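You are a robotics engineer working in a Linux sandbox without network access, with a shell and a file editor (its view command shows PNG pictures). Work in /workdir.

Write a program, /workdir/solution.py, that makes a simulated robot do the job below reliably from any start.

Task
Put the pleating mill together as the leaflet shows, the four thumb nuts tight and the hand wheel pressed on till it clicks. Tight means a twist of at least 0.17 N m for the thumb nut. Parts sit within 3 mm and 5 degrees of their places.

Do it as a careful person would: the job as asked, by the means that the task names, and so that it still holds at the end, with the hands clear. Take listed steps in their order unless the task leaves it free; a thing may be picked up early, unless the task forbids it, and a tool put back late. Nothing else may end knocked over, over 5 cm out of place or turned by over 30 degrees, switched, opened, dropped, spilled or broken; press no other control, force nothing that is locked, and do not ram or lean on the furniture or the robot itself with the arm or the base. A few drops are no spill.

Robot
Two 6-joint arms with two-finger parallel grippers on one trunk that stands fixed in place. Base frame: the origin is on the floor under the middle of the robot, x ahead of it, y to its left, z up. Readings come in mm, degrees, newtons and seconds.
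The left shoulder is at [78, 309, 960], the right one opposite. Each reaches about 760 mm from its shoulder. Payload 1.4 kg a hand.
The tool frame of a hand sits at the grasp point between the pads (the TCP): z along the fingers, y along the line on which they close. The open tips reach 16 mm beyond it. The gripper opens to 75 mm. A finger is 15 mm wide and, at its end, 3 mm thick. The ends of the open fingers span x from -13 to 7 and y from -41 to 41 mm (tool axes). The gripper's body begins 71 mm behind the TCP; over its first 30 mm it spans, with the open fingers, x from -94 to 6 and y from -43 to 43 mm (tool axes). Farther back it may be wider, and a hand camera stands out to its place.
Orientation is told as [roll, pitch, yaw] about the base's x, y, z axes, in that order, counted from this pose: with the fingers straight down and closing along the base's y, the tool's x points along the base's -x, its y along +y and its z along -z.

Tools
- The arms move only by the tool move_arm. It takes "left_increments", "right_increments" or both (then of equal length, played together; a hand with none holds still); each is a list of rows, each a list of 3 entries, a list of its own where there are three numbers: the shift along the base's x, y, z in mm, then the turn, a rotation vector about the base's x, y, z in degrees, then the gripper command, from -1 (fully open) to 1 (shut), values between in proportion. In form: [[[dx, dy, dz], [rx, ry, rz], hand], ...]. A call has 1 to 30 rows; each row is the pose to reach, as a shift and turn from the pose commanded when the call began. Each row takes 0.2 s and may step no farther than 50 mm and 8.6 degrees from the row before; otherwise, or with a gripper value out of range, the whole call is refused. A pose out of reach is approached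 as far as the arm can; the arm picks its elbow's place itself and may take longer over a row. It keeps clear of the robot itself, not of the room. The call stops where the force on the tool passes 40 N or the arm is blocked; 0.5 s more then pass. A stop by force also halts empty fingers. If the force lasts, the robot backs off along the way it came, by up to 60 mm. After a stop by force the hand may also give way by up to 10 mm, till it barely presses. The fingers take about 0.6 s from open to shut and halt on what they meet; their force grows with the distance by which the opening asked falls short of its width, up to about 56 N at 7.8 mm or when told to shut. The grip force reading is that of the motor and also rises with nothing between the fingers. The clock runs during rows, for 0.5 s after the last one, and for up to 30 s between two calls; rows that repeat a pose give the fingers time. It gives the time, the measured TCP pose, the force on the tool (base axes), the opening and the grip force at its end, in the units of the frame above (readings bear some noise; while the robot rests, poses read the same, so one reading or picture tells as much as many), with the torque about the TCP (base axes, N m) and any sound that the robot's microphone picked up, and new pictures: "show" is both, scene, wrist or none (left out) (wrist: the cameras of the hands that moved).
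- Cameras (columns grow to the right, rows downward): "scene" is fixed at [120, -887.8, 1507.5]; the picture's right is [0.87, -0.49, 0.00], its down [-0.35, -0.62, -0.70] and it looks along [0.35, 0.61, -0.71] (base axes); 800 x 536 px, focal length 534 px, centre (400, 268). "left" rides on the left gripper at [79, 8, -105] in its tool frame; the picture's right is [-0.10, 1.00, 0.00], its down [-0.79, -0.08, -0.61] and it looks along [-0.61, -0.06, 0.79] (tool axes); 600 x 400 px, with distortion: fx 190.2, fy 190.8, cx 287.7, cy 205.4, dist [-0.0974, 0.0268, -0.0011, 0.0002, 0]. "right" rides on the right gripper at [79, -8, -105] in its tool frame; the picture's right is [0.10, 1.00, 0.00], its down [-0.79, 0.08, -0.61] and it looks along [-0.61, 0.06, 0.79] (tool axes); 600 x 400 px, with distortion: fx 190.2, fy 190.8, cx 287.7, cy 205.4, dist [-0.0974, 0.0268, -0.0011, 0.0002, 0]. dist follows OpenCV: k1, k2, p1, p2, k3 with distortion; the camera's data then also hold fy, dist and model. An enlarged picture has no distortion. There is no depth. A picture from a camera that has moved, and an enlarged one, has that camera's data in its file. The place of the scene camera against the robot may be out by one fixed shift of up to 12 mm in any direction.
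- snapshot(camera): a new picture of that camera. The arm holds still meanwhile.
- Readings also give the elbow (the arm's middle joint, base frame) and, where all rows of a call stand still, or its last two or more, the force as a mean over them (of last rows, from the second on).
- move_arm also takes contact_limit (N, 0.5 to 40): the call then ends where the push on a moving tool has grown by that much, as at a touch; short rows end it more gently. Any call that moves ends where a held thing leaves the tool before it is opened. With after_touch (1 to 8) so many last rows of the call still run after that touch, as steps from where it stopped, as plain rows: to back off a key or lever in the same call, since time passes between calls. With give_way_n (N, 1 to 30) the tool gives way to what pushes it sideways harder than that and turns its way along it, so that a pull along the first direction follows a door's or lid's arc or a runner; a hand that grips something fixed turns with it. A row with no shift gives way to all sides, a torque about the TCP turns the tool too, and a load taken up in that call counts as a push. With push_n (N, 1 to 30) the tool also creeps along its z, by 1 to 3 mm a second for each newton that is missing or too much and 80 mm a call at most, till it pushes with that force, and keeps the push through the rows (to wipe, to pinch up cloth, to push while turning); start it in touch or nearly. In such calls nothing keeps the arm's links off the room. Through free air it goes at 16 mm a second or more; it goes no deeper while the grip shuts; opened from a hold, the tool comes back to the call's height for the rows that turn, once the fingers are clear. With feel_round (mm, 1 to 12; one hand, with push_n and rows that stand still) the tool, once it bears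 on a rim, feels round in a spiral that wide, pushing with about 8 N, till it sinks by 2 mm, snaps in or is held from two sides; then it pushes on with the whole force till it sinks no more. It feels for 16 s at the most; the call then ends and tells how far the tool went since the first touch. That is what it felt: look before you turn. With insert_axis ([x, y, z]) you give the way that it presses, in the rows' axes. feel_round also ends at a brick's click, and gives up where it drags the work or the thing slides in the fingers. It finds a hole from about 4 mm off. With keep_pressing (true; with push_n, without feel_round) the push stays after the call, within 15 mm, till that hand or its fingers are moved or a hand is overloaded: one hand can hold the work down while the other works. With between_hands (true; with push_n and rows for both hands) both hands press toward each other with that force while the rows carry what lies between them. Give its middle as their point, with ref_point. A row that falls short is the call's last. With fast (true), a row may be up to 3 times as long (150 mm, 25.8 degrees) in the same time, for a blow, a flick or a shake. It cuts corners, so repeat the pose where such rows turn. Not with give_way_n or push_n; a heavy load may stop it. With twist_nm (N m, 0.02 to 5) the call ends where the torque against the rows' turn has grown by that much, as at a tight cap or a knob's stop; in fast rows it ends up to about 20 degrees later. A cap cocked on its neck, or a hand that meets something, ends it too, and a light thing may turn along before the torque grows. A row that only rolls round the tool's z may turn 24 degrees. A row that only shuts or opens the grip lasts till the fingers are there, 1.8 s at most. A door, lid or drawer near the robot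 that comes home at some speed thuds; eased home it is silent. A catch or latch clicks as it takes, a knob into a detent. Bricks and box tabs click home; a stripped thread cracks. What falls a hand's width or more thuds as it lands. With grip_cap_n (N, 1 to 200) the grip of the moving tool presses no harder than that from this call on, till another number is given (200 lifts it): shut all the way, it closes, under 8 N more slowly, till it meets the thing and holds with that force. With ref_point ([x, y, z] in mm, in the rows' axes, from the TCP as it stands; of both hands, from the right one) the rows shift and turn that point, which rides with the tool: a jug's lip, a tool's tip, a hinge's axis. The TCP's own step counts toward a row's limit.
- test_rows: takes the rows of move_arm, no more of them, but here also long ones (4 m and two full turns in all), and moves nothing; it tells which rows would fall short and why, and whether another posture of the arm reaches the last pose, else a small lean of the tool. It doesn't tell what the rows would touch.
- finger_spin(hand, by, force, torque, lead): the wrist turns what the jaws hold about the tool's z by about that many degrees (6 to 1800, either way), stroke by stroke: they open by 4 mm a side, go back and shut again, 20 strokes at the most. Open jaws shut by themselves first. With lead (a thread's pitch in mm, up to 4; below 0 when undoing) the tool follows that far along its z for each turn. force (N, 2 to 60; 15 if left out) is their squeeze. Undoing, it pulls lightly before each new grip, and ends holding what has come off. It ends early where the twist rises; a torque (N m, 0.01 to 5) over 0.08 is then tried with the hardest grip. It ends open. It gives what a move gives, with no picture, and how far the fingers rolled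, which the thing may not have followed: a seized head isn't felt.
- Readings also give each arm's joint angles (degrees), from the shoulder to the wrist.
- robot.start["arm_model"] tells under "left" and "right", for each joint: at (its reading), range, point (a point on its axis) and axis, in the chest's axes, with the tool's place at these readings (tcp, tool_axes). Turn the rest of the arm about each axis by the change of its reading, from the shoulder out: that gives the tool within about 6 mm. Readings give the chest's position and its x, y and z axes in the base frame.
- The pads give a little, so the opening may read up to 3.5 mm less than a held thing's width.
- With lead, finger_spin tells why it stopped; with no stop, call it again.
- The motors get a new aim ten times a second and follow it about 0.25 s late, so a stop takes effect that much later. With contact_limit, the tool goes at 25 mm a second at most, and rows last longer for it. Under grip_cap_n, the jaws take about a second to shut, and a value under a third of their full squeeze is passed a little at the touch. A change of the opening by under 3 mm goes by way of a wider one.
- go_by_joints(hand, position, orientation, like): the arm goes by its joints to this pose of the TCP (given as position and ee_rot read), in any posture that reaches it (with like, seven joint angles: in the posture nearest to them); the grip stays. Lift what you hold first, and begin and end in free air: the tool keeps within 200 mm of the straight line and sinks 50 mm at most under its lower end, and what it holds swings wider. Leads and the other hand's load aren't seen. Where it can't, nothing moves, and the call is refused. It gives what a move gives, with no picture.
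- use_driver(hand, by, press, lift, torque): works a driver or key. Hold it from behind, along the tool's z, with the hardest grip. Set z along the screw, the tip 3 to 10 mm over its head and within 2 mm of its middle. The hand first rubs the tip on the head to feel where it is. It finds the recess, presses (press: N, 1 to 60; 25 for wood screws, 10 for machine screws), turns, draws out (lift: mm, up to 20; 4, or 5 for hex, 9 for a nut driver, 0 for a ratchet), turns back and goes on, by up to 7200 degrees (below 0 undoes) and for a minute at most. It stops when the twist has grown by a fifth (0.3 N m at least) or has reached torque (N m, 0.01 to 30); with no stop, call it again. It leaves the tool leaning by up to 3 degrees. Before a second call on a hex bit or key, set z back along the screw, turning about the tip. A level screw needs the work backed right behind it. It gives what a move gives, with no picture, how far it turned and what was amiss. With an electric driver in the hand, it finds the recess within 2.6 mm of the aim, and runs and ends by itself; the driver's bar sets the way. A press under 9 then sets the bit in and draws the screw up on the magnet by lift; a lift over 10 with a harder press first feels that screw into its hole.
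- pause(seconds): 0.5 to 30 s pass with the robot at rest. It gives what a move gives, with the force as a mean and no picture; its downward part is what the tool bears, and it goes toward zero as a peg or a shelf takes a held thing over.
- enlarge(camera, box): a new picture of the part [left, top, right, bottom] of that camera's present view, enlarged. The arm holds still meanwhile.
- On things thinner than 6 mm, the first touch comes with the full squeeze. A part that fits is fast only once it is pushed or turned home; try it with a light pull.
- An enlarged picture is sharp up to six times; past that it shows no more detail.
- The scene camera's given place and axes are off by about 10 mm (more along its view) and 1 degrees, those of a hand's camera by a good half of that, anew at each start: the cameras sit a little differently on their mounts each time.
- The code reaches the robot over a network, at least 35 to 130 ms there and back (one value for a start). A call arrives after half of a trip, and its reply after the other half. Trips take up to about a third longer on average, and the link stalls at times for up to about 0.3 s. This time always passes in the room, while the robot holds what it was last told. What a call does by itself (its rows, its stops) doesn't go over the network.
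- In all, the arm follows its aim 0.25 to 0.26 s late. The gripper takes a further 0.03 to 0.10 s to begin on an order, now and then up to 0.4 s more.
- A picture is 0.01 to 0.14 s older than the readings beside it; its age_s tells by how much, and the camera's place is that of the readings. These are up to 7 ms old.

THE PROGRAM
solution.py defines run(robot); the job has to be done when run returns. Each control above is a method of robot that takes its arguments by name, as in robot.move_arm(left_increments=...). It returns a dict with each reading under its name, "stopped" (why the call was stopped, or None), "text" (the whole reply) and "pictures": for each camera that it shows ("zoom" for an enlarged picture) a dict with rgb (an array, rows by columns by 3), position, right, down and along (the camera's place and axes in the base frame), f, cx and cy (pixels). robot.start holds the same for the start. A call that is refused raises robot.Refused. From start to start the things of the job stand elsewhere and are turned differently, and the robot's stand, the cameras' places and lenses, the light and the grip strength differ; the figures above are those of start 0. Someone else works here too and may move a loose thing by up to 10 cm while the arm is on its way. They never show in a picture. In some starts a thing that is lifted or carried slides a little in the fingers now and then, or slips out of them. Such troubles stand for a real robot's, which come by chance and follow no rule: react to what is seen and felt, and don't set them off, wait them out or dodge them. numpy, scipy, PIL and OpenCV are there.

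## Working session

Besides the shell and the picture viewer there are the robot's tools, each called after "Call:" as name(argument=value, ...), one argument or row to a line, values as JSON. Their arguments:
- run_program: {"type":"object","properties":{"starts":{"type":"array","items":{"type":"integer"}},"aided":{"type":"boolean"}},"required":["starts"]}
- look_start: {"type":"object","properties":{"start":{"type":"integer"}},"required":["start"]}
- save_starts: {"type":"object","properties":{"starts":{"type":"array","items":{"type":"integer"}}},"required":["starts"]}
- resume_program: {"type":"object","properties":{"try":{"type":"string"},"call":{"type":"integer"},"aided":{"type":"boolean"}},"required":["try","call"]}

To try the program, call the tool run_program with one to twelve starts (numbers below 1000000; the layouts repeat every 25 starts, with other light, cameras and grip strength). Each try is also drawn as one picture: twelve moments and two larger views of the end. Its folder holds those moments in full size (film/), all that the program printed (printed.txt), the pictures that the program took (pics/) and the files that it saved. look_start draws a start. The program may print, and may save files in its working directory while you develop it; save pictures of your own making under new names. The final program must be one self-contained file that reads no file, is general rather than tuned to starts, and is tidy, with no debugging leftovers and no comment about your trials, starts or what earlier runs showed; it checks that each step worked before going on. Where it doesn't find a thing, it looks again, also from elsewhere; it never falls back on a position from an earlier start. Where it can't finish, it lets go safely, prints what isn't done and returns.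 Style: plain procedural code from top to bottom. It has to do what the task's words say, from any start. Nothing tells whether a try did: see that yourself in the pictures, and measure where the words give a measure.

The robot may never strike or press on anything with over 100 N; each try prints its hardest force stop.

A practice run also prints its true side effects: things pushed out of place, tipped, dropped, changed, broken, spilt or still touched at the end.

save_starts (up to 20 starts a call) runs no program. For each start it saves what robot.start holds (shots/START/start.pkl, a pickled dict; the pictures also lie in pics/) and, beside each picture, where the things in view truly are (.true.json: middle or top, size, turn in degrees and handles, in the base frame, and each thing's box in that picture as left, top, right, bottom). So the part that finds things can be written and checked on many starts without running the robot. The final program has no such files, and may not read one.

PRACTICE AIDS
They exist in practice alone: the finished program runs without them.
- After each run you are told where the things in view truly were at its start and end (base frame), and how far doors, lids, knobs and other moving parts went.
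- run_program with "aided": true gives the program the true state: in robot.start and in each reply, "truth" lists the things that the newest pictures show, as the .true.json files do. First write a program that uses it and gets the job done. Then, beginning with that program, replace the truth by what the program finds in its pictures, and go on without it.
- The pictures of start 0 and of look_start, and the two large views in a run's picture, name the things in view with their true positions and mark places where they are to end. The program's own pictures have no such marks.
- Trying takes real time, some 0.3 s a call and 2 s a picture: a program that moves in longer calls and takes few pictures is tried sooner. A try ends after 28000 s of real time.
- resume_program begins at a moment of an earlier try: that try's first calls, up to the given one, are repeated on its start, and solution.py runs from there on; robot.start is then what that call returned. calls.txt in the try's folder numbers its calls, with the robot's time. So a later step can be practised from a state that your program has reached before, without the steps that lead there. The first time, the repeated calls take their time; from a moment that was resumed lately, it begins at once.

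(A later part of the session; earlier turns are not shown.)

```bash
cd /workdir && python build.py && wc -l solution.py src/*.py && ls runs | tail -5 && cat build.py
```

```text
2431 lines
  2431 solution.py
    84 src/a_math.py
   219 src/b_arms.py
    72 src/c_shapes.py
   179 src/d_vision.py
   190 src/e_parts.py
   200 src/f_calibration.py
   216 src/g_finding.py
   446 src/h_planning.py
   472 src/i_handling.py
   146 src/j_fastening.py
   128 src/z_run.py
  4783 total
040_start41
041_start16
041_start25
041_start41
041_start66
"""python build.py [final] [stop=N] [from=RUNDIR:CALL] [extra dev files...] -> solution.py"""
import glob, sys, re, pickle, zlib, base64
final = 'final' in sys.argv
opts = dict(a.split('=') for a in sys.argv[1:] if '=' in a)
text = '\n\n'.join(open(f).read().strip('\n') + '\n' for f in sorted(glob.glob('/workdir/src/[a-z]_*.py')))
if final:
    text = ''.join(l for l in text.splitlines(True) if not l.rstrip().endswith('# dev'))
else:
    text += '\nSTOP = %s\ndef resumed(): assemble()\n' % opts.get('stop', 99)
    for f in sys.argv[1:]:
        if '=' not in f: text += '\n\n' + open(f).read()
    if 'from' in opts:
        d, n = opts['from'].split(':')
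        L = pickle.load(open(glob.glob('/workdir/runs/%s*/log.pkl' % d)[0], 'rb'))
        print({k: v[0] for k, v in L['states'].items()})
        text += '\nRESUME = (%d, %r)\n' % (int(n), base64.b64encode(zlib.compress(L['states'][int(n)][1])))
    text += open('/workdir/dev/hooks.py').read()
compile(text, 'solution.py', 'exec')
open('/workdir/solution.py', 'w').write(text)
print(len(text.splitlines()), 'lines')
```

```bash
cd /workdir && cat src/a_math.py src/b_arms.py src/c_shapes.py
```

```text
import numpy as np
import cv2
from scipy.optimize import least_squares
from scipy.spatial import ConvexHull
from scipy.spatial.transform import Rotation


# ---------------------------------------------------------------- poses (4 x 4, mm and degrees)

def turn(vector):
    return cv2.Rodrigues(np.radians(np.asarray(vector, float)))[0]


def turn_of(R):
    return np.degrees(Rotation.from_matrix(R[:3, :3]).as_rotvec())


def rx(angle):
    return turn([angle, 0, 0])


def ry(angle):
    return turn([0, angle, 0])


def rz(angle):
    return turn([0, 0, angle])


def pose(p=(0, 0, 0), R=None):
    T = np.eye(4)
    T[:3, 3] = p
    if R is not None:
        T[:3, :3] = R
    return T


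def inv(T):
    return pose(-T[:3, :3].T @ T[:3, 3], T[:3, :3].T)


def apply(T, points):
    return np.asarray(points, float) @ T[:3, :3].T + T[:3, 3]


def shifted(T, d):
    return pose(T[:3, 3] + d, T[:3, :3])


def nudged(T, x):
    """T shifted by x[:3] and turned by x[3:], both in its own axes."""
    return T @ pose(x[:3], turn(x[3:]))


def offset(A, B):
    """The nudge that takes A to B."""
    D = inv(A) @ B
    return np.r_[D[:3, 3], turn_of(D)]


def norm(v):
    return np.linalg.norm(v, axis=-1)


def unit(v):
    return v / np.maximum(norm(v), 1e-9)[..., None]


def wrap(angle, period=360):
    return (angle + period / 2) % period - period / 2


def yaw_of(T):
    return np.degrees(np.arctan2(T[1, 0] - T[0, 1], T[0, 0] + T[1, 1]))


def lean_of(T):
    return np.degrees(np.arccos(np.clip(T[2, 2], -1, 1)))


def box_corners(low, high):
    return np.array([[x, y, z] for x in (low[0], high[0]) for y in (low[1], high[1]) for z in (low[2], high[2])], float)


# ---------------------------------------------------------------- the arms
# The readings come from the motors. The true pose differs from them by joint offsets, a sag under gravity
# and a shift, which are found from pictures; all poses below are true ones unless they are called read.
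# An arm's errors are 6 offsets, 4 sags, 6 for its camera's mount and the tool's 3 in the home posture.

HANDS = ('right', 'left')
SIDE = {'left': 1, 'right': -1}
LIMITS = np.array([[-148, 173], [-88, 118], [2, 175], [-88, 88], [2, 178], [-118, 118]], float)
DOWN = np.diag([-1.0, 1.0, -1.0])
WRIST_TO_TCP = np.array([44, 0, 166.3])
UPPER_ARM, FOREARM, FOREARM_BEND = 264.0, np.hypot(245, 60), np.degrees(np.arctan2(60, 245))
FRICTION_LAG = np.array([0.11, 0.27, 0.12, 0.17, 0.1, 0.1])
STIFFNESS = np.array([80, 80, 80, 10, 10, 10.0])
NO_LOAD = (np.zeros(3), np.zeros(3))
FULL_OPENING = 75.0
HOME = np.array([0, 8, 95, 77, 90, 0.0])

job = {}
arms = {}


def tool_turn(yaw, tilt, lean=0.0):
    """Fingers down, then tilted forward about the line on which they close, leaned along it, and yawed."""
    return rz(yaw) @ rx(lean) @ ry(-tilt) @ DOWN


def arm_axis(hand):
    return np.array([60.0, 300.0 * SIDE[hand], 960.0])


def bearing(hand, p):
    d = np.asarray(p)[:2] - arm_axis(hand)[:2]
    return np.degrees(np.arctan2(d[1], d[0]))


def chain(hand, q):
    """The tool's pose at these joint angles, and the moments of the arm's weight about joints 2 to 5."""
    s, first = SIDE[hand], rz(-SIDE[hand] * q[0])
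    shoulder = arm_axis(hand) + 20 * first[:, 0]
    elbow = shoulder + first @ ry(q[1]) @ [0, 0, UPPER_ARM]
    knuckle = elbow + first @ ry(q[1] + q[2] - 90) @ [245, 0, 60]
    link = first @ ry(q[1] + q[2] + q[3] - 180)
    wrist = knuckle - 74 * link[:, 2]
    R = link @ rx(s * (q[4] - 90)) @ rz(s * q[5]) @ DOWN
    points, masses = np.array([shoulder, elbow, knuckle, wrist, wrist + 60 * R[:, 2]]), np.array([0, 1.15, 0.7, 0.5, 0.8])
    levers = [masses[k + 1:] @ (points[k + 1:] - points[k]) for k in range(4)]
    axes = [first[:, 1]] * 3 + [s * link[:, 0]]
    moments = [(lever[0] * axis[1] - lever[1] * axis[0]) / 100 for lever, axis in zip(levers, axes)]
    return pose(wrist + R @ WRIST_TO_TCP, R), np.array([0] + moments + [0])


def joints_for(hand, T):
    """The joint angles for one pose or a stack of them, and by how much the arm could stretch farther."""
    s, R = SIDE[hand], T[..., :3, :3]
    wrist = T[..., :3, 3] - R @ WRIST_TO_TCP - arm_axis(hand)
    yaw = np.arctan2(wrist[..., 1], wrist[..., 0])
    c, n, M = np.cos(yaw)[..., None], np.sin(yaw)[..., None], R @ DOWN
    ahead, aside, up = c * M[..., 0, :] + n * M[..., 1, :], c * M[..., 1, :] - n * M[..., 0, :], M[..., 2, :]
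    pitch = np.arctan2(ahead[..., 2], up[..., 2])
    out, high = norm(wrist[..., :2]) - 20 + 74 * np.sin(pitch), wrist[..., 2] + 74 * np.cos(pitch)
    stretch = np.hypot(out, high)
    fold = np.arccos(np.clip((stretch ** 2 - UPPER_ARM ** 2 - FOREARM ** 2) / (2 * UPPER_ARM * FOREARM), -1, 1))
    rise = np.arctan2(out, high) - np.arctan2(FOREARM * np.sin(fold), UPPER_ARM + FOREARM * np.cos(fold))
    angles = [-s * yaw, rise, fold, pitch - rise - fold, -s * np.arcsin(np.clip(aside[..., 2], -1, 1)),
              s * np.arctan2(aside[..., 0], aside[..., 1])]
    q = np.degrees(np.stack(angles, -1)) + [0, 0, FOREARM_BEND, 180 - FOREARM_BEND, 90, 0]
    return q, UPPER_ARM + FOREARM - stretch


def bent(hand, q, errors):
    return q + errors[:6] + np.r_[0, errors[6:10], 0] * chain(hand, q)[1]


def shift_of(hand, errors):
    return errors[16:] + chain(hand, HOME)[0][:3, 3] - chain(hand, bent(hand, HOME, errors))[0][:3, 3]


def true_pose(hand, q):
    """Where the tool is when the motors read q."""
    return shifted(chain(hand, bent(hand, q, arms[hand]['errors']))[0], arms[hand]['shift'])


def motor_joints(hand, T):
    errors = arms[hand]['errors']
    q = joints_for(hand, shifted(T, -arms[hand]['shift']))[0]
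    guess = 2 * q - bent(hand, q, errors)
    return guess + q - bent(hand, guess, errors)


def room_to_move(hand, T):
    """At least 0 where the arm reaches the pose or poses T with something to spare, in mm and degrees."""
    room = np.inf
    for shift, offsets in ((np.zeros(3), 0), (arms[hand]['shift'], arms[hand]['errors'][:6])):
        q, slack = joints_for(hand, T - pose(shift) + np.eye(4))
        spare = np.minimum(q - offsets - LIMITS[:, 0], LIMITS[:, 1] - q + offsets).min(-1)
        room = np.minimum(room, np.minimum(2 * (spare - 4), slack - 4))
    return room


def read_pose(hand, reply):
    turned = Rotation.from_euler('xyz', reply[hand + '_ee_rot'], degrees=True).as_matrix()
    return pose(reply[hand + '_position'], turned @ DOWN)


def picture_pose(picture):
    u, _, v = np.linalg.svd(np.c_[picture['right'], picture['down'], picture['along']])
    return pose(picture['position'], u @ v)


def note(reply):
    """Keeps the newest readings."""
    job['reply'], job['heard'] = reply, job.get('heard', '') + str(reply.get('heard') or '')
    for hand in HANDS:
        arms[hand]['read'] = joints_for(hand, read_pose(hand, reply))[0]
    return reply.get('stopped') or ('out of reach' if 'out of reach' in reply.get('text', '') else None)


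def tool_pose(hand):
    return true_pose(hand, arms[hand]['read'])


def opening_of(hand):
    return job['reply'][hand + '_grip_width']


def start_arms(robot):
    for hand in HANDS:
        lens = robot.start['pictures'][hand]
        arms[hand] = {'errors': np.zeros(19), 'shift': np.zeros(3), 'lag': np.zeros(6), 'told': None, 'opening': FULL_OPENING,
                      'load': NO_LOAD, 'held': None, 'lens': lens, 'mount': inv(read_pose(hand, robot.start)) @ picture_pose(lens)}
    job['robot'] = robot
    note(robot.start)


def between(A, B, share):
    """A pose on the way from A to B; the wrist goes straight, which keeps it within reach."""
    R = turn(turn_of(B[:3, :3] @ A[:3, :3].T) * share) @ A[:3, :3]
    a, b = apply(A, -WRIST_TO_TCP), apply(B, -WRIST_TO_TCP)
    return pose(a + (b - a) * share + R @ WRIST_TO_TCP, R)


def distance(A, B):
    return norm(A[:3, 3] - B[:3, 3]), norm(turn_of(A[:3, :3] @ B[:3, :3].T))


def eased(count, ramp):
    """Shares of a way, row by row, that start and end softly so that the arm does not swing."""
    return np.cumsum(np.convolve(np.ones(count), np.ones(ramp))) / (count * ramp)


def straight(A, B, step=42.0, swing=7.0):
    """Rows from A to B."""
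    length, angle = distance(A, B)
    count, pace = int(max(length / step, angle / swing)) + 1, max(length, 4 * angle)
    ramp = 5 if pace / count > 15 and pace > 50 else 3 if pace / count > 6 else 1
    return [between(A, B, share) for share in eased(count, ramp)]


def grip_value(opening):
    return float(np.clip(1 - 2 * opening / FULL_OPENING, -1, 1))


def aim_for(hand, q):
    """What the arm has to be told so that it comes to the joint angles q despite friction and its load.

    The load is a force in the base's axes and the point in the tool's frame on which it acts."""
    force, point = arms[hand]['load']
    if force.any():
        here, *there = [apply(chain(hand, q + change)[0], point) for change in np.eye(7, 6, -1) * np.degrees(0.001)]
        q = q - np.degrees((there - here) @ force / STIFFNESS)
    return chain(hand, q + FRICTION_LAG * arms[hand]['lag'])[0]


def follow(hand, path, opening=None, trust=1.0, load=None, **options):
    """Takes the tool through the poses, one in each row; gives the reason if it was stopped.

    The next move counts from where the arm has come to rest (trust 1), from what it was told (trust 0, if
    something may hold it up) or from in between."""
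    arm = arms[hand]
    joints = arm['read'] if arm['told'] is None else arm['told']
    aims, openings = [aim_for(hand, joints)], [None]
    arm.update(told=None, load=load or arm['load'])
    for T, width in zip(path, np.broadcast_to(arm['opening'] if opening is None else opening, len(path))):
        q = motor_joints(hand, T)
        arm['lag'], joints = np.clip(arm['lag'] + (q - joints) / 0.04, -1, 1), q
        last, aim = aims[-1], aim_for(hand, q)
        count = int(np.max(np.divide(distance(last, aim), [48, 8.3])) / (3 if options.get('fast') else 1)) + 1
        aims += [between(last, aim, (k + 1) / count) for k in range(count)]
        openings += [width] * count
    for first in range(0, len(aims) - 1, 30):
        start, rows = aims[first], []
        for T, arm['opening'] in zip(aims[first + 1:first + 31], openings[first + 1:]):
            rows.append([(T[:3, 3] - start[:3, 3]).tolist(), turn_of(T[:3, :3] @ start[:3, :3].T).tolist(), grip_value(arm['opening'])])
        stopped = note(job['robot'].move_arm(**{hand + '_increments': rows}, show='none', **options))
        if stopped:
            say('STOPPED', stopped)  # dev
            return stopped
    arm['told'] = joints + trust * (arm['read'] - joints) if trust < 1 else None
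    return None


def aimed_pose(hand):
    return tool_pose(hand) if arms[hand]['told'] is None else true_pose(hand, arms[hand]['told'])


def move(hand, poses, step=42.0, swing=7.0, **options):
    """Goes straight from pose to pose."""
    poses = [aimed_pose(hand)] + list(poses)
    return follow(hand, [T for A, B in zip(poses[:-1], poses[1:]) for T in straight(A, B, step, swing)], **options)


def set_opening(hand, opening, **options):
    arms[hand]['opening'] = opening
    rows = [[[0, 0, 0], [0, 0, 0], grip_value(opening)]]
    return note(job['robot'].move_arm(**{hand + '_increments': rows}, show='none', **options))


def wait(seconds):
    note(job['robot'].pause(seconds=seconds))
# ---------------------------------------------------------------- shapes
# A shape has edge samples (point, tangent, radius: a radius other than 0 stands for the outline of a
# cylinder round that point) and convex solids, which hide edges and which the hand must keep clear of.

def new_shape():
    return {'edges': np.zeros((0, 7)), 'solids': [], 'hulls': [], 'corners': np.zeros((0, 3))}


def add_line(shape, a, b, radius=0.0, gap=3.0):
    a, b = np.array(a, float), np.array(b, float)
    n = max(1, int(round(norm(b - a) / gap)))
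    points = a + (b - a) * ((np.arange(n) + 0.5) / n)[:, None]
    for r in {radius, -radius}:
        rows = np.c_[points, np.tile(unit(b - a), (n, 1)), np.full(n, r)]
        shape['edges'] = np.vstack([shape['edges'], rows])


def ring(centre, radius, n, axis=2):
    a = (np.arange(n) + 0.5) * 2 * np.pi / n
    return np.array(centre, float) + radius * np.roll(np.c_[np.cos(a), np.sin(a), 0 * a], axis - 2, 1)


def add_circle(shape, centre, radius, axis=2, gap=2.2):
    n = max(8, int(round(2 * np.pi * radius / gap)))
    points = ring(centre, radius, n, axis)
    tangents = np.cross(np.eye(3)[axis], points - centre) / radius
    shape['edges'] = np.vstack([shape['edges'], np.c_[points, tangents, np.zeros(n)]])


def add_solid(shape, points):
    hull = ConvexHull(points)
    shape['solids'].append(np.unique(np.round(hull.equations, 5), axis=0))
    shape['hulls'].append(np.asarray(points, float)[hull.vertices])
    shape['corners'] = np.vstack(shape['hulls'])


def add_loop(shape, points, radius=0.0, gap=3.0):
    for a, b in zip(points, np.roll(points, -1, 0)):
        add_line(shape, a, b, radius, gap)


def rectangle(x0, x1, y0, y1, z):
    return np.array([[x0, y0, z], [x1, y0, z], [x1, y1, z], [x0, y1, z]], float)


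def add_box(shape, low, high, gap=3.0):
    bottom, top = (rectangle(low[0], high[0], low[1], high[1], z) for z in (low[2], high[2]))
    add_loop(shape, bottom, gap=gap)
    add_loop(shape, top, gap=gap)
    for a, b in zip(bottom, top):
        add_line(shape, a, b, gap=gap)
    add_solid(shape, box_corners(low, high))


def add_rod(shape, start, length, radius, axis=2, ends=(0, 1), gap=3.0):
    start = np.array(start, float)
    tips = [start, start + length * np.eye(3)[axis]]
    add_line(shape, tips[0], tips[1], radius, gap)
    for k in ends:
        add_circle(shape, tips[k], radius, axis)
    add_solid(shape, np.vstack([ring(p, radius, 8 if radius < 6 else 14, axis) for p in tips]))


def joined(parts):
    """One shape made of several, given as (shape, pose)."""
    whole = new_shape()
    for shape, T in parts:
        edges, R = shape['edges'], T[:3, :3]
        whole['edges'] = np.vstack([whole['edges'], np.c_[apply(T, edges[:, :3]), edges[:, 3:6] @ R.T, edges[:, 6]]])
        whole['solids'] += [planes @ inv(T) for planes in shape['solids']]
        whole['hulls'] += [apply(T, corners) for corners in shape['hulls']]
    return dict(whole, corners=np.vstack(whole['hulls']))
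```

```bash
cd /workdir && cat src/d_vision.py src/e_parts.py
```

```text
# ---------------------------------------------------------------- fitting shapes to pictures
# A view is a picture without distortion: rgb, tone (what edges are sought in), T (camera pose), f, cx, cy.

def make_view(rgb, T, f, cx, cy):
    tone = cv2.GaussianBlur(np.sqrt(rgb.astype(np.float32) + 12) * 16, (0, 0), 0.7)
    return {'rgb': rgb, 'tone': tone, 'T': T, 'f': f, 'cx': cx, 'cy': cy}


def project(view, points):
    c = apply(inv(view['T']), points)
    return c[..., :2] / np.maximum(c[..., 2:], 1) * view['f'] + [view['cx'] - 0.5, view['cy'] - 0.5]


def in_picture(view, pixels, margin=3):
    height, width = view['rgb'].shape[:2]
    return np.all((pixels > margin) & (pixels < [width - 1 - margin, height - 1 - margin]), -1)


def sample(image, pixels):
    pixels = np.ascontiguousarray(pixels, np.float32)
    return cv2.remap(image, pixels, None, cv2.INTER_LINEAR, borderMode=cv2.BORDER_REPLICATE)


def hidden(eye, points, things, grow=-0.35):
    """Which points a solid of things, a list of (shape, pose), hides from the eye."""
    result = np.zeros(len(points), bool)
    for shape, T in things:
        if not shape['solids']:
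            continue
        back = inv(T)
        start, path = apply(back, eye), (points - eye) @ T[:3, :3]
        middle = shape['corners'].mean(0)
        along = np.clip(path @ (middle - start) / norm(path) ** 2, 0, 1)
        near = np.flatnonzero(norm(start + path * along[:, None] - middle) < norm(shape['corners'] - middle).max() + 3)
        for planes in shape['solids'] if len(near) else ():
            depth = planes[:, :3] @ start + planes[:, 3] - grow
            rate = path[near] @ planes[:, :3].T
            cross = -depth / np.where(np.abs(rate) < 1e-9, 1e-9, rate)
            enter = np.where(rate < -1e-9, cross, 0).max(1)
            leave = np.where(rate >= -1e-9, cross, 1).min(1)
            result[near] |= np.maximum(enter, 0) < np.minimum(leave, 1)
    return result


def outline(view, edges, T):
    """The edge samples in space as this view sees them, their pixels and the picture's normals there."""
    points, tangents, radius = apply(T, edges[:, :3]), edges[:, 3:6] @ T[:3, :3].T, edges[:, 6:7]
    to_eye = view['T'][:3, 3] - points
    to_eye -= tangents * np.sum(to_eye * tangents, 1, keepdims=True)
    share = np.clip(np.abs(radius) / np.maximum(norm(to_eye), 1e-6)[:, None], 0, 1)
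    to_eye = unit(to_eye)
    points = points + radius * np.sqrt(1 - share ** 2) * np.cross(tangents, to_eye) + np.abs(radius) * share * to_eye
    pixels = project(view, points)
    along = unit(project(view, points + 0.2 * tangents) - pixels)
    return points, pixels, np.c_[-along[:, 1], along[:, 0]]


def seen_edges(view, shape, T, others=()):
    points, pixels, _ = outline(view, shape['edges'], T)
    eye = view['T'][:3, 3]
    keep = np.flatnonzero(in_picture(view, pixels) & ((points - eye) @ view['T'][:3, 2] > 15))
    keep = keep[~hidden(eye, points[keep], [(shape, T)] + list(others))]
    if 'hand' in view:
        keep = keep[~hidden(eye, points[keep], view['hand'], 0.6)]
    return keep


def edge_profiles(view, pixels, normals, reach):
    """Edge strength across each sample, in steps of half a pixel."""
    steps = np.arange(-reach - 1, reach + 1.01, 0.5)
    grid = pixels[:, None] + steps[None, :, None] * normals[:, None]
    side = np.c_[normals[:, 1], -normals[:, 0]][:, None] * 1.2
    tone = (sample(view['tone'], grid - side) + sample(view['tone'], grid) + sample(view['tone'], grid + side)) / 3
    return steps[1:-1], norm(tone[:, 2:] - tone[:, :-2])


def find_edges(view, pixels, normals, reach):
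    """How far along its normal the likeliest edge lies from each sample, and how sure that is."""
    steps, g = edge_profiles(view, pixels, normals, np.ceil(reach))
    inner = g[:, 1:-1]
    peaks = (inner >= g[:, :-2]) & (inner > g[:, 2:])
    merit = peaks * inner / (inner + 25) * np.exp(-(steps[1:-1] / (0.8 * reach)) ** 2)
    k, rows = merit.argmax(1) + 1, np.arange(len(g))
    before, top, after = g[rows, k - 1], g[rows, k], g[rows, k + 1]
    fine = np.clip(0.5 * (before - after) / np.minimum(before - 2 * top + after, -1e-6), -0.5, 0.5)
    return steps[k] + 0.5 * fine, (merit.max(1) > 0) * top ** 2 / (top ** 2 + 64)


def pixel_rates(view, points, normals, T):
    """Pixels along the normal for each mm and degree by which the pose T is nudged."""
    c = apply(inv(view['T']), points)
    by_point = np.c_[normals, -np.sum(normals * c[:, :2], 1) / c[:, 2]] * (view['f'] / c[:, 2:])
    by_point = by_point @ view['T'][:3, :3].T @ T[:3, :3]
    return np.c_[by_point, np.radians(np.cross(apply(inv(T), points), by_point))]


def fit_shape(views, shape, T, spread, others=(), reaches=(8, 6, 4, 3, 2, 2, 2), prior=None):
    """The pose that lays the shape's edges on the pictures' edges; it is expected within spread of prior.

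    Gives the pose, the share of the visible samples that lie on an edge, and their number."""
    prior = T if prior is None else prior
    shapes = shape if isinstance(shape, list) else [shape] * len(views)
    stiffness = np.diag(1 / np.square(spread)) if np.ndim(spread) == 1 else spread
    share, count = 0.0, 0
    for k, reach in enumerate(reaches):
        if k % 3 == 0:
            edges = [one['edges'][seen_edges(view, one, T, others)] for view, one in zip(views, shapes)]
        rates, gaps, sure = [], [], []
        for view, part in zip(views, edges):
            if len(part):
                points, pixels, normals = outline(view, part, T)
                gap, weight = find_edges(view, pixels, normals, reach)
                rates.append(pixel_rates(view, points, normals, T))
                gaps.append(gap)
                sure.append(weight)
        if not rates:
            return T, 0.0, 0
        rates, gaps, sure = np.vstack(rates), np.concatenate(gaps), np.concatenate(sure)
        step, pull = np.zeros(6), offset(T, prior)
        for scale in (0.6, 0.4, 0.3, 0.25):
            weight = 0.6 * sure / (1 + ((gaps - rates @ step) / (scale * reach)) ** 2) ** 2
            step = np.linalg.solve(rates.T @ (rates * weight[:, None]) + stiffness, rates.T @ (weight * gaps) + stiffness @ pull)
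        T = nudged(T, step)
        share, count = np.mean(sure * np.exp(-(gaps - rates @ step) ** 2 / 1.5)), len(gaps)
    return T, share, count


def edge_support(view, shape, T, others):
    """The share of the shape's outline that lies on edges. Samples that crowd together count as one,
    and the outline has to be there in both of its main directions."""
    _, pixels, normals = outline(view, shape['edges'][seen_edges(view, shape, T, others)], T)
    if len(pixels) < 8:
        return 0.0
    gaps, sure = find_edges(view, pixels, normals, 2)
    crowd = np.exp(-(norm(pixels[:, None] - pixels) / (3 * view['f'] / norm(T[:3, 3] - view['T'][:3, 3]))) ** 2).sum(1)
    weights = (normals @ ring([0, 0, 0], 1, 16)[:8, :2].T) ** 2 / crowd[:, None]
    shares = (sure * np.exp(-gaps ** 2 / 1.5)) @ weights / weights.sum(0)
    return np.sqrt(shares.min() * shares.mean())


def edge_strength(view):
    """For each pixel, how surely an edge of each of 8 directions passes there."""
    if 'strength' not in view:
        gx, gy = (cv2.Sobel(view['tone'], cv2.CV_32F, *d, scale=0.125) for d in ((1, 0), (0, 1)))
        a, b, c = (gx * gx).sum(2), (gx * gy).sum(2), (gy * gy).sum(2)
        size, angle = a + c, 0.5 * np.arctan2(2 * b, a - c)
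        around = cv2.blur(size / (size + 50), (15, 15))
        layers = [size / (size + 50) * np.cos(angle - k * np.pi / 8) ** 8 - 0.3 * around for k in range(8)]
        view['strength'] = {0: np.array(layers, np.float32)}
    return view['strength']


def match_poses(view, shape, T, moves, others=(), slack=1, limit=140):
    """How well the shape's edges match if T is shifted by each of moves (base axes)."""
    strength = edge_strength(view)
    if slack not in strength:
        disc = cv2.getStructuringElement(cv2.MORPH_ELLIPSE, (2 * slack + 1,) * 2)
        strength[slack] = np.array([cv2.blur(cv2.dilate(layer, disc), (slack + 1 | 1,) * 2) for layer in strength[0]])
    edges = shape['edges'][seen_edges(view, shape, T, others)]
    if len(edges) < 8:
        return np.zeros(len(moves))
    edges = edges[np.linspace(0, len(edges) - 1, min(limit, len(edges))).astype(int)]
    points, _, normals = outline(view, edges, T)
    layer = np.round(np.arctan2(normals[:, 1], normals[:, 0]) * 8 / np.pi).astype(int) % 8
    pixels = project(view, points[None] + moves[:, None])
    inside = in_picture(view, pixels, 0)
    u, v = np.where(inside[..., None], np.round(pixels), 0).astype(int).transpose(2, 0, 1)
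    return (strength[slack][layer, v, u] * inside).mean(1)


def grid(*ranges):
    return np.stack(np.meshgrid(*ranges, indexing='ij'), -1).reshape(-1, len(ranges))


def span(half, step):
    n = int(np.ceil(half / step))
    return np.arange(-n, n + 1) * float(step)


# ---------------------------------------------------------------- the parts and the hand
# The mill's frame lies on the base plate amid the four posts: x toward the tray, y to the left, z up.
# A part's frame lies in the middle of its underside (a roller's or the wheel's on its axis), turned as in the mill.

TABLE = 720.0
BASE_TOP = TABLE + 11.0
POST_TOP = 102.0
POSTS = [(26, 43), (26, -43), (-26, 43), (-26, -43)]


def base_shape():
    shape = new_shape()
    for z in (-2, -9):
        add_loop(shape, rectangle(-82, 82, -62, 62, z), 2.0, gap=6)
    add_solid(shape, np.vstack([box_corners([a - 84, b - 64, c - 11], [84 - a, 64 - b, -c]) for a, b, c in 1.4 - 1.4 * np.eye(3)]))
    for x, y in POSTS:
        add_circle(shape, [73 * np.sign(x), 53 * np.sign(y), 0.5], 3.95)
        add_rod(shape, [x, y, 0], POST_TOP - 1.3, 4.0, ends=(), gap=4)
        add_circle(shape, [x, y, POST_TOP], 2.9)
        pin = [-44 + 14 * np.sign(x), 23 * np.sign(y)]
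        add_rod(shape, pin + [0], 44.5, 2.5, ends=(), gap=4)
        add_circle(shape, pin + [45.7], 1.7)
    return shape


def block_shape(low, high, gap=3.0):
    shape = new_shape()
    add_box(shape, low, high, gap)
    return shape


def drilled_shape(size, holes, radius):
    shape = block_shape([-size[0] / 2, -size[1] / 2, 0], [size[0] / 2, size[1] / 2, size[2]])
    for x, y in holes:
        for z in (0, size[2]):
            add_circle(shape, [x, y, z], radius)
    return shape


def cheek_shape():
    shape = new_shape()
    half = [(5.4, 18.7), (5.4, 45.5), (7.4, 45.5), (7.4, 55.5), (9.4, 58), (35, 58), (35, 0)]
    profile = np.array(half + [(-x, z) for x, z in half[::-1]])
    for y in (-9, 9):
        add_loop(shape, np.c_[profile[:, 0], np.full(len(profile), y), profile[:, 1]])
    for x, z in profile:
        add_line(shape, [x, -9, z], [x, 9, z])
    add_solid(shape, box_corners([-35, -9, 0], [35, 9, 18.7]))
    for side in (-1, 1):
        add_solid(shape, box_corners([5.4 * side, -9, 0], [35 * side, 9, 45.5]))
        add_solid(shape, [[side * x, y, z] for x, z in half[3:] + [(7.4, 0)] for y in (-9, 9)])
        for z in (0, 58):
            add_circle(shape, [26 * side, 0, z], 4.5)
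    return shape


def roller_shape(journals):
    shape = new_shape()
    add_rod(shape, [0, -31.6, 0], 63.2, 12.8, axis=1, ends=())
    for y in (-33, 33):
        add_circle(shape, [0, y, 0], 10.5, axis=1)
    for start, end, radius in journals:
        add_rod(shape, [0, start, 0], end - start, radius, axis=1, ends=(1,), gap=2)
    return shape


def rounded(a, b, radius, z):
    corners = [(a - radius, b - radius), (radius - a, b - radius), (radius - a, radius - b), (a - radius, radius - b)]
    return np.array([[x + radius * np.cos(t), y + radius * np.sin(t), z]
                     for k, (x, y) in enumerate(corners) for t in (k + np.linspace(0, 1, 4)) * np.pi / 2])


def tray_shape():
    shape = new_shape()
    top, bottom = rounded(25, 27.5, 4.5, 21.3), rounded(24.7, 27.2, 4.5, 0.7)
    for loop in (top, bottom, rounded(22.3, 24.8, 2.5, 21.3)):
        add_loop(shape, loop)
    add_solid(shape, np.vstack([bottom - [0, 0, 0.7], bottom + [0, 0, 1.8]]))
    for wall in (4 * np.arange(4)[:, None] + np.arange(1, 7)) % 16:
        add_solid(shape, np.vstack([top[wall], bottom[wall]]))
    for x, y in grid([-20.4, 20.4], [-22.9, 22.9]):
        add_line(shape, [x, y, 3], [x, y, 19], 4.5)
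    return shape


def plate_shape():
    shape = drilled_shape((74, 108, 4.2), POSTS, 4.75)
    add_rod(shape, [0, 0, 4.2], 19.8, 7.6, gap=2)
    return shape


def spring_shape():
    shape = new_shape()
    add_rod(shape, [0, 0, 0], 20, 7.6, gap=1.5)
    for z in (0, 20):
        add_circle(shape, [0, 0, z], 4.35, gap=1.5)
    return shape


def nut_shape():
    shape = new_shape()
    add_rod(shape, [0, 0, 5], 11, 11.7, gap=1.5)
    add_rod(shape, [0, 0, 0], 5, 7.7, ends=(0,), gap=1.5)
    for z in (0, 16):
        add_circle(shape, [0, 0, z], 4.0, gap=1.5)
    return shape


def wheel_shape():
    shape = new_shape()
    add_rod(shape, [0, -9, 0], 18, 20.5, axis=1, gap=2)
    add_circle(shape, [0, 9, 0], 4.5, axis=1)
    return shape


def rack_shape():
    shape = new_shape()
    add_box(shape, [-86, -55.5, 0], [78, 55.5, 6], gap=4)
    for y in (-46.5, 37):
        add_box(shape, [-18, y, 6], [78, y + 9.5, 24], gap=4)
    for x in (-80, -44):
        add_solid(shape, box_corners([x, -8.5, 6], [x + 4.5, 8.5, 12]))
    return shape


FINGER_BACK = np.array([[-6.33, 0.04, 15], [-10.32, 0.11, 11], [-17.49, 0.09, 3], [-23.57, 0.42, -4], [-39.79, 1.54, -22],
                        [-47.77, 2.07, -31]])
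FINGER_RIDGE = np.array([[5.39, 2.77, 15], [5.28, 4.28, 7], [5.31, 5.54, 0], [5.02, 6.9, -7], [5.88, 8.03, -14],
                         [5.52, 11.84, -22], [5.65, 20.55, -43]])
FINGER_TIP = np.array([[4.63, 0.67, 16], [5.09, 1.66, 16]])
FINGER_CUTS = [(16, -5.5, 0, 2.4, 2.4), (-20, -37.5, 1.4, 7.5, 10.7), (-32, -48.5, 2.1, 9.5, 16), (-45, -65, 3, 11, 21.6),
               (-56, -101, 5, 14, 24.5), (-72, -103, 5, 15, 25)]


def finger_outline(opening):
    """The edges of both fingers that the hand's camera sees well, in the tool's frame."""
    shape = new_shape()
    for side in (-1, 1):
        for line in (FINGER_BACK, FINGER_RIDGE, FINGER_TIP):
            points = (line + [0, opening / 2, 0]) * [1, side, 1]
            for a, b in zip(points[:-1], points[1:]):
                add_line(shape, a, b, gap=min(1.7, norm(b - a) / 3))
    return shape


def finger_shape(side):
    """One finger with its pad at y = 0; each cut gives z, the back edge's x, its inner and outer y, and the ridge's y."""
    shape = new_shape()
    cuts = [np.array([[6, 0, z], [x, inner, z], [x, outer, z], [6, ridge, z]]) * [1, side, 1] for z, x, inner, outer, ridge in FINGER_CUTS]
    add_loop(shape, cuts[0], gap=4)
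    for lower, upper in zip(cuts[:-1], cuts[1:]):
        add_solid(shape, np.vstack([lower, upper]))
        for a, b in zip(lower, upper):
            add_line(shape, a, b, gap=4)
    add_loop(shape, cuts[-1], gap=6)
    return shape


def palm_shape(hand):
    """The gripper's body, the wrist and the camera on its stalk."""
    shape, y = new_shape(), 8 * SIDE[hand]
    add_box(shape, [-94, -43, -92], [6, 43, -71], gap=7)
    add_rod(shape, [-44, 0, -200], 108, 32, gap=8)
    add_box(shape, [-15, y - 7, -134], [75, y + 7, -120], gap=7)
    add_solid(shape, apply(pose([79, y, -105], rz(5.7 * SIDE[hand]) @ ry(-37.7)), box_corners([-12, -12, -27], [12, 12, 0])))
    return shape


SHAPES = {
    'base': base_shape(),
    'rack': rack_shape(),
    'cheek': cheek_shape(),
    'steel roller': roller_shape([(33, 53, 5.0), (-33, -57, 5.0), (-57, -68, 3.9)]),
    'brass roller': roller_shape([(33, 53, 6.5), (-33, -53, 6.5)]),
    'feed block': drilled_shape((55.6, 58, 36), grid([-14, 14], [-23, 23]), 3.0),
    'side guide': drilled_shape((46, 12, 16), [(-14, 0), (14, 0)], 3.0),
    'tray': tray_shape(),
    'pressure bar': drilled_shape((70, 18, 12), [(-26, 0), (26, 0)], 4.75),
    'spring': spring_shape(),
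    'top plate': plate_shape(),
    'thumb nut': nut_shape(),
    'hand wheel': wheel_shape(),
}
FINGERS = {side: finger_shape(side) for side in (-1, 1)}
GRIPPER_BODY = block_shape([-94, -43, -92], [6, 43, -67])
PALMS = {hand: palm_shape(hand) for hand in HANDS}


def finger_things(T, opening):
    return [(FINGERS[side], T @ pose([0, side * opening / 2, 0])) for side in (-1, 1)]
```

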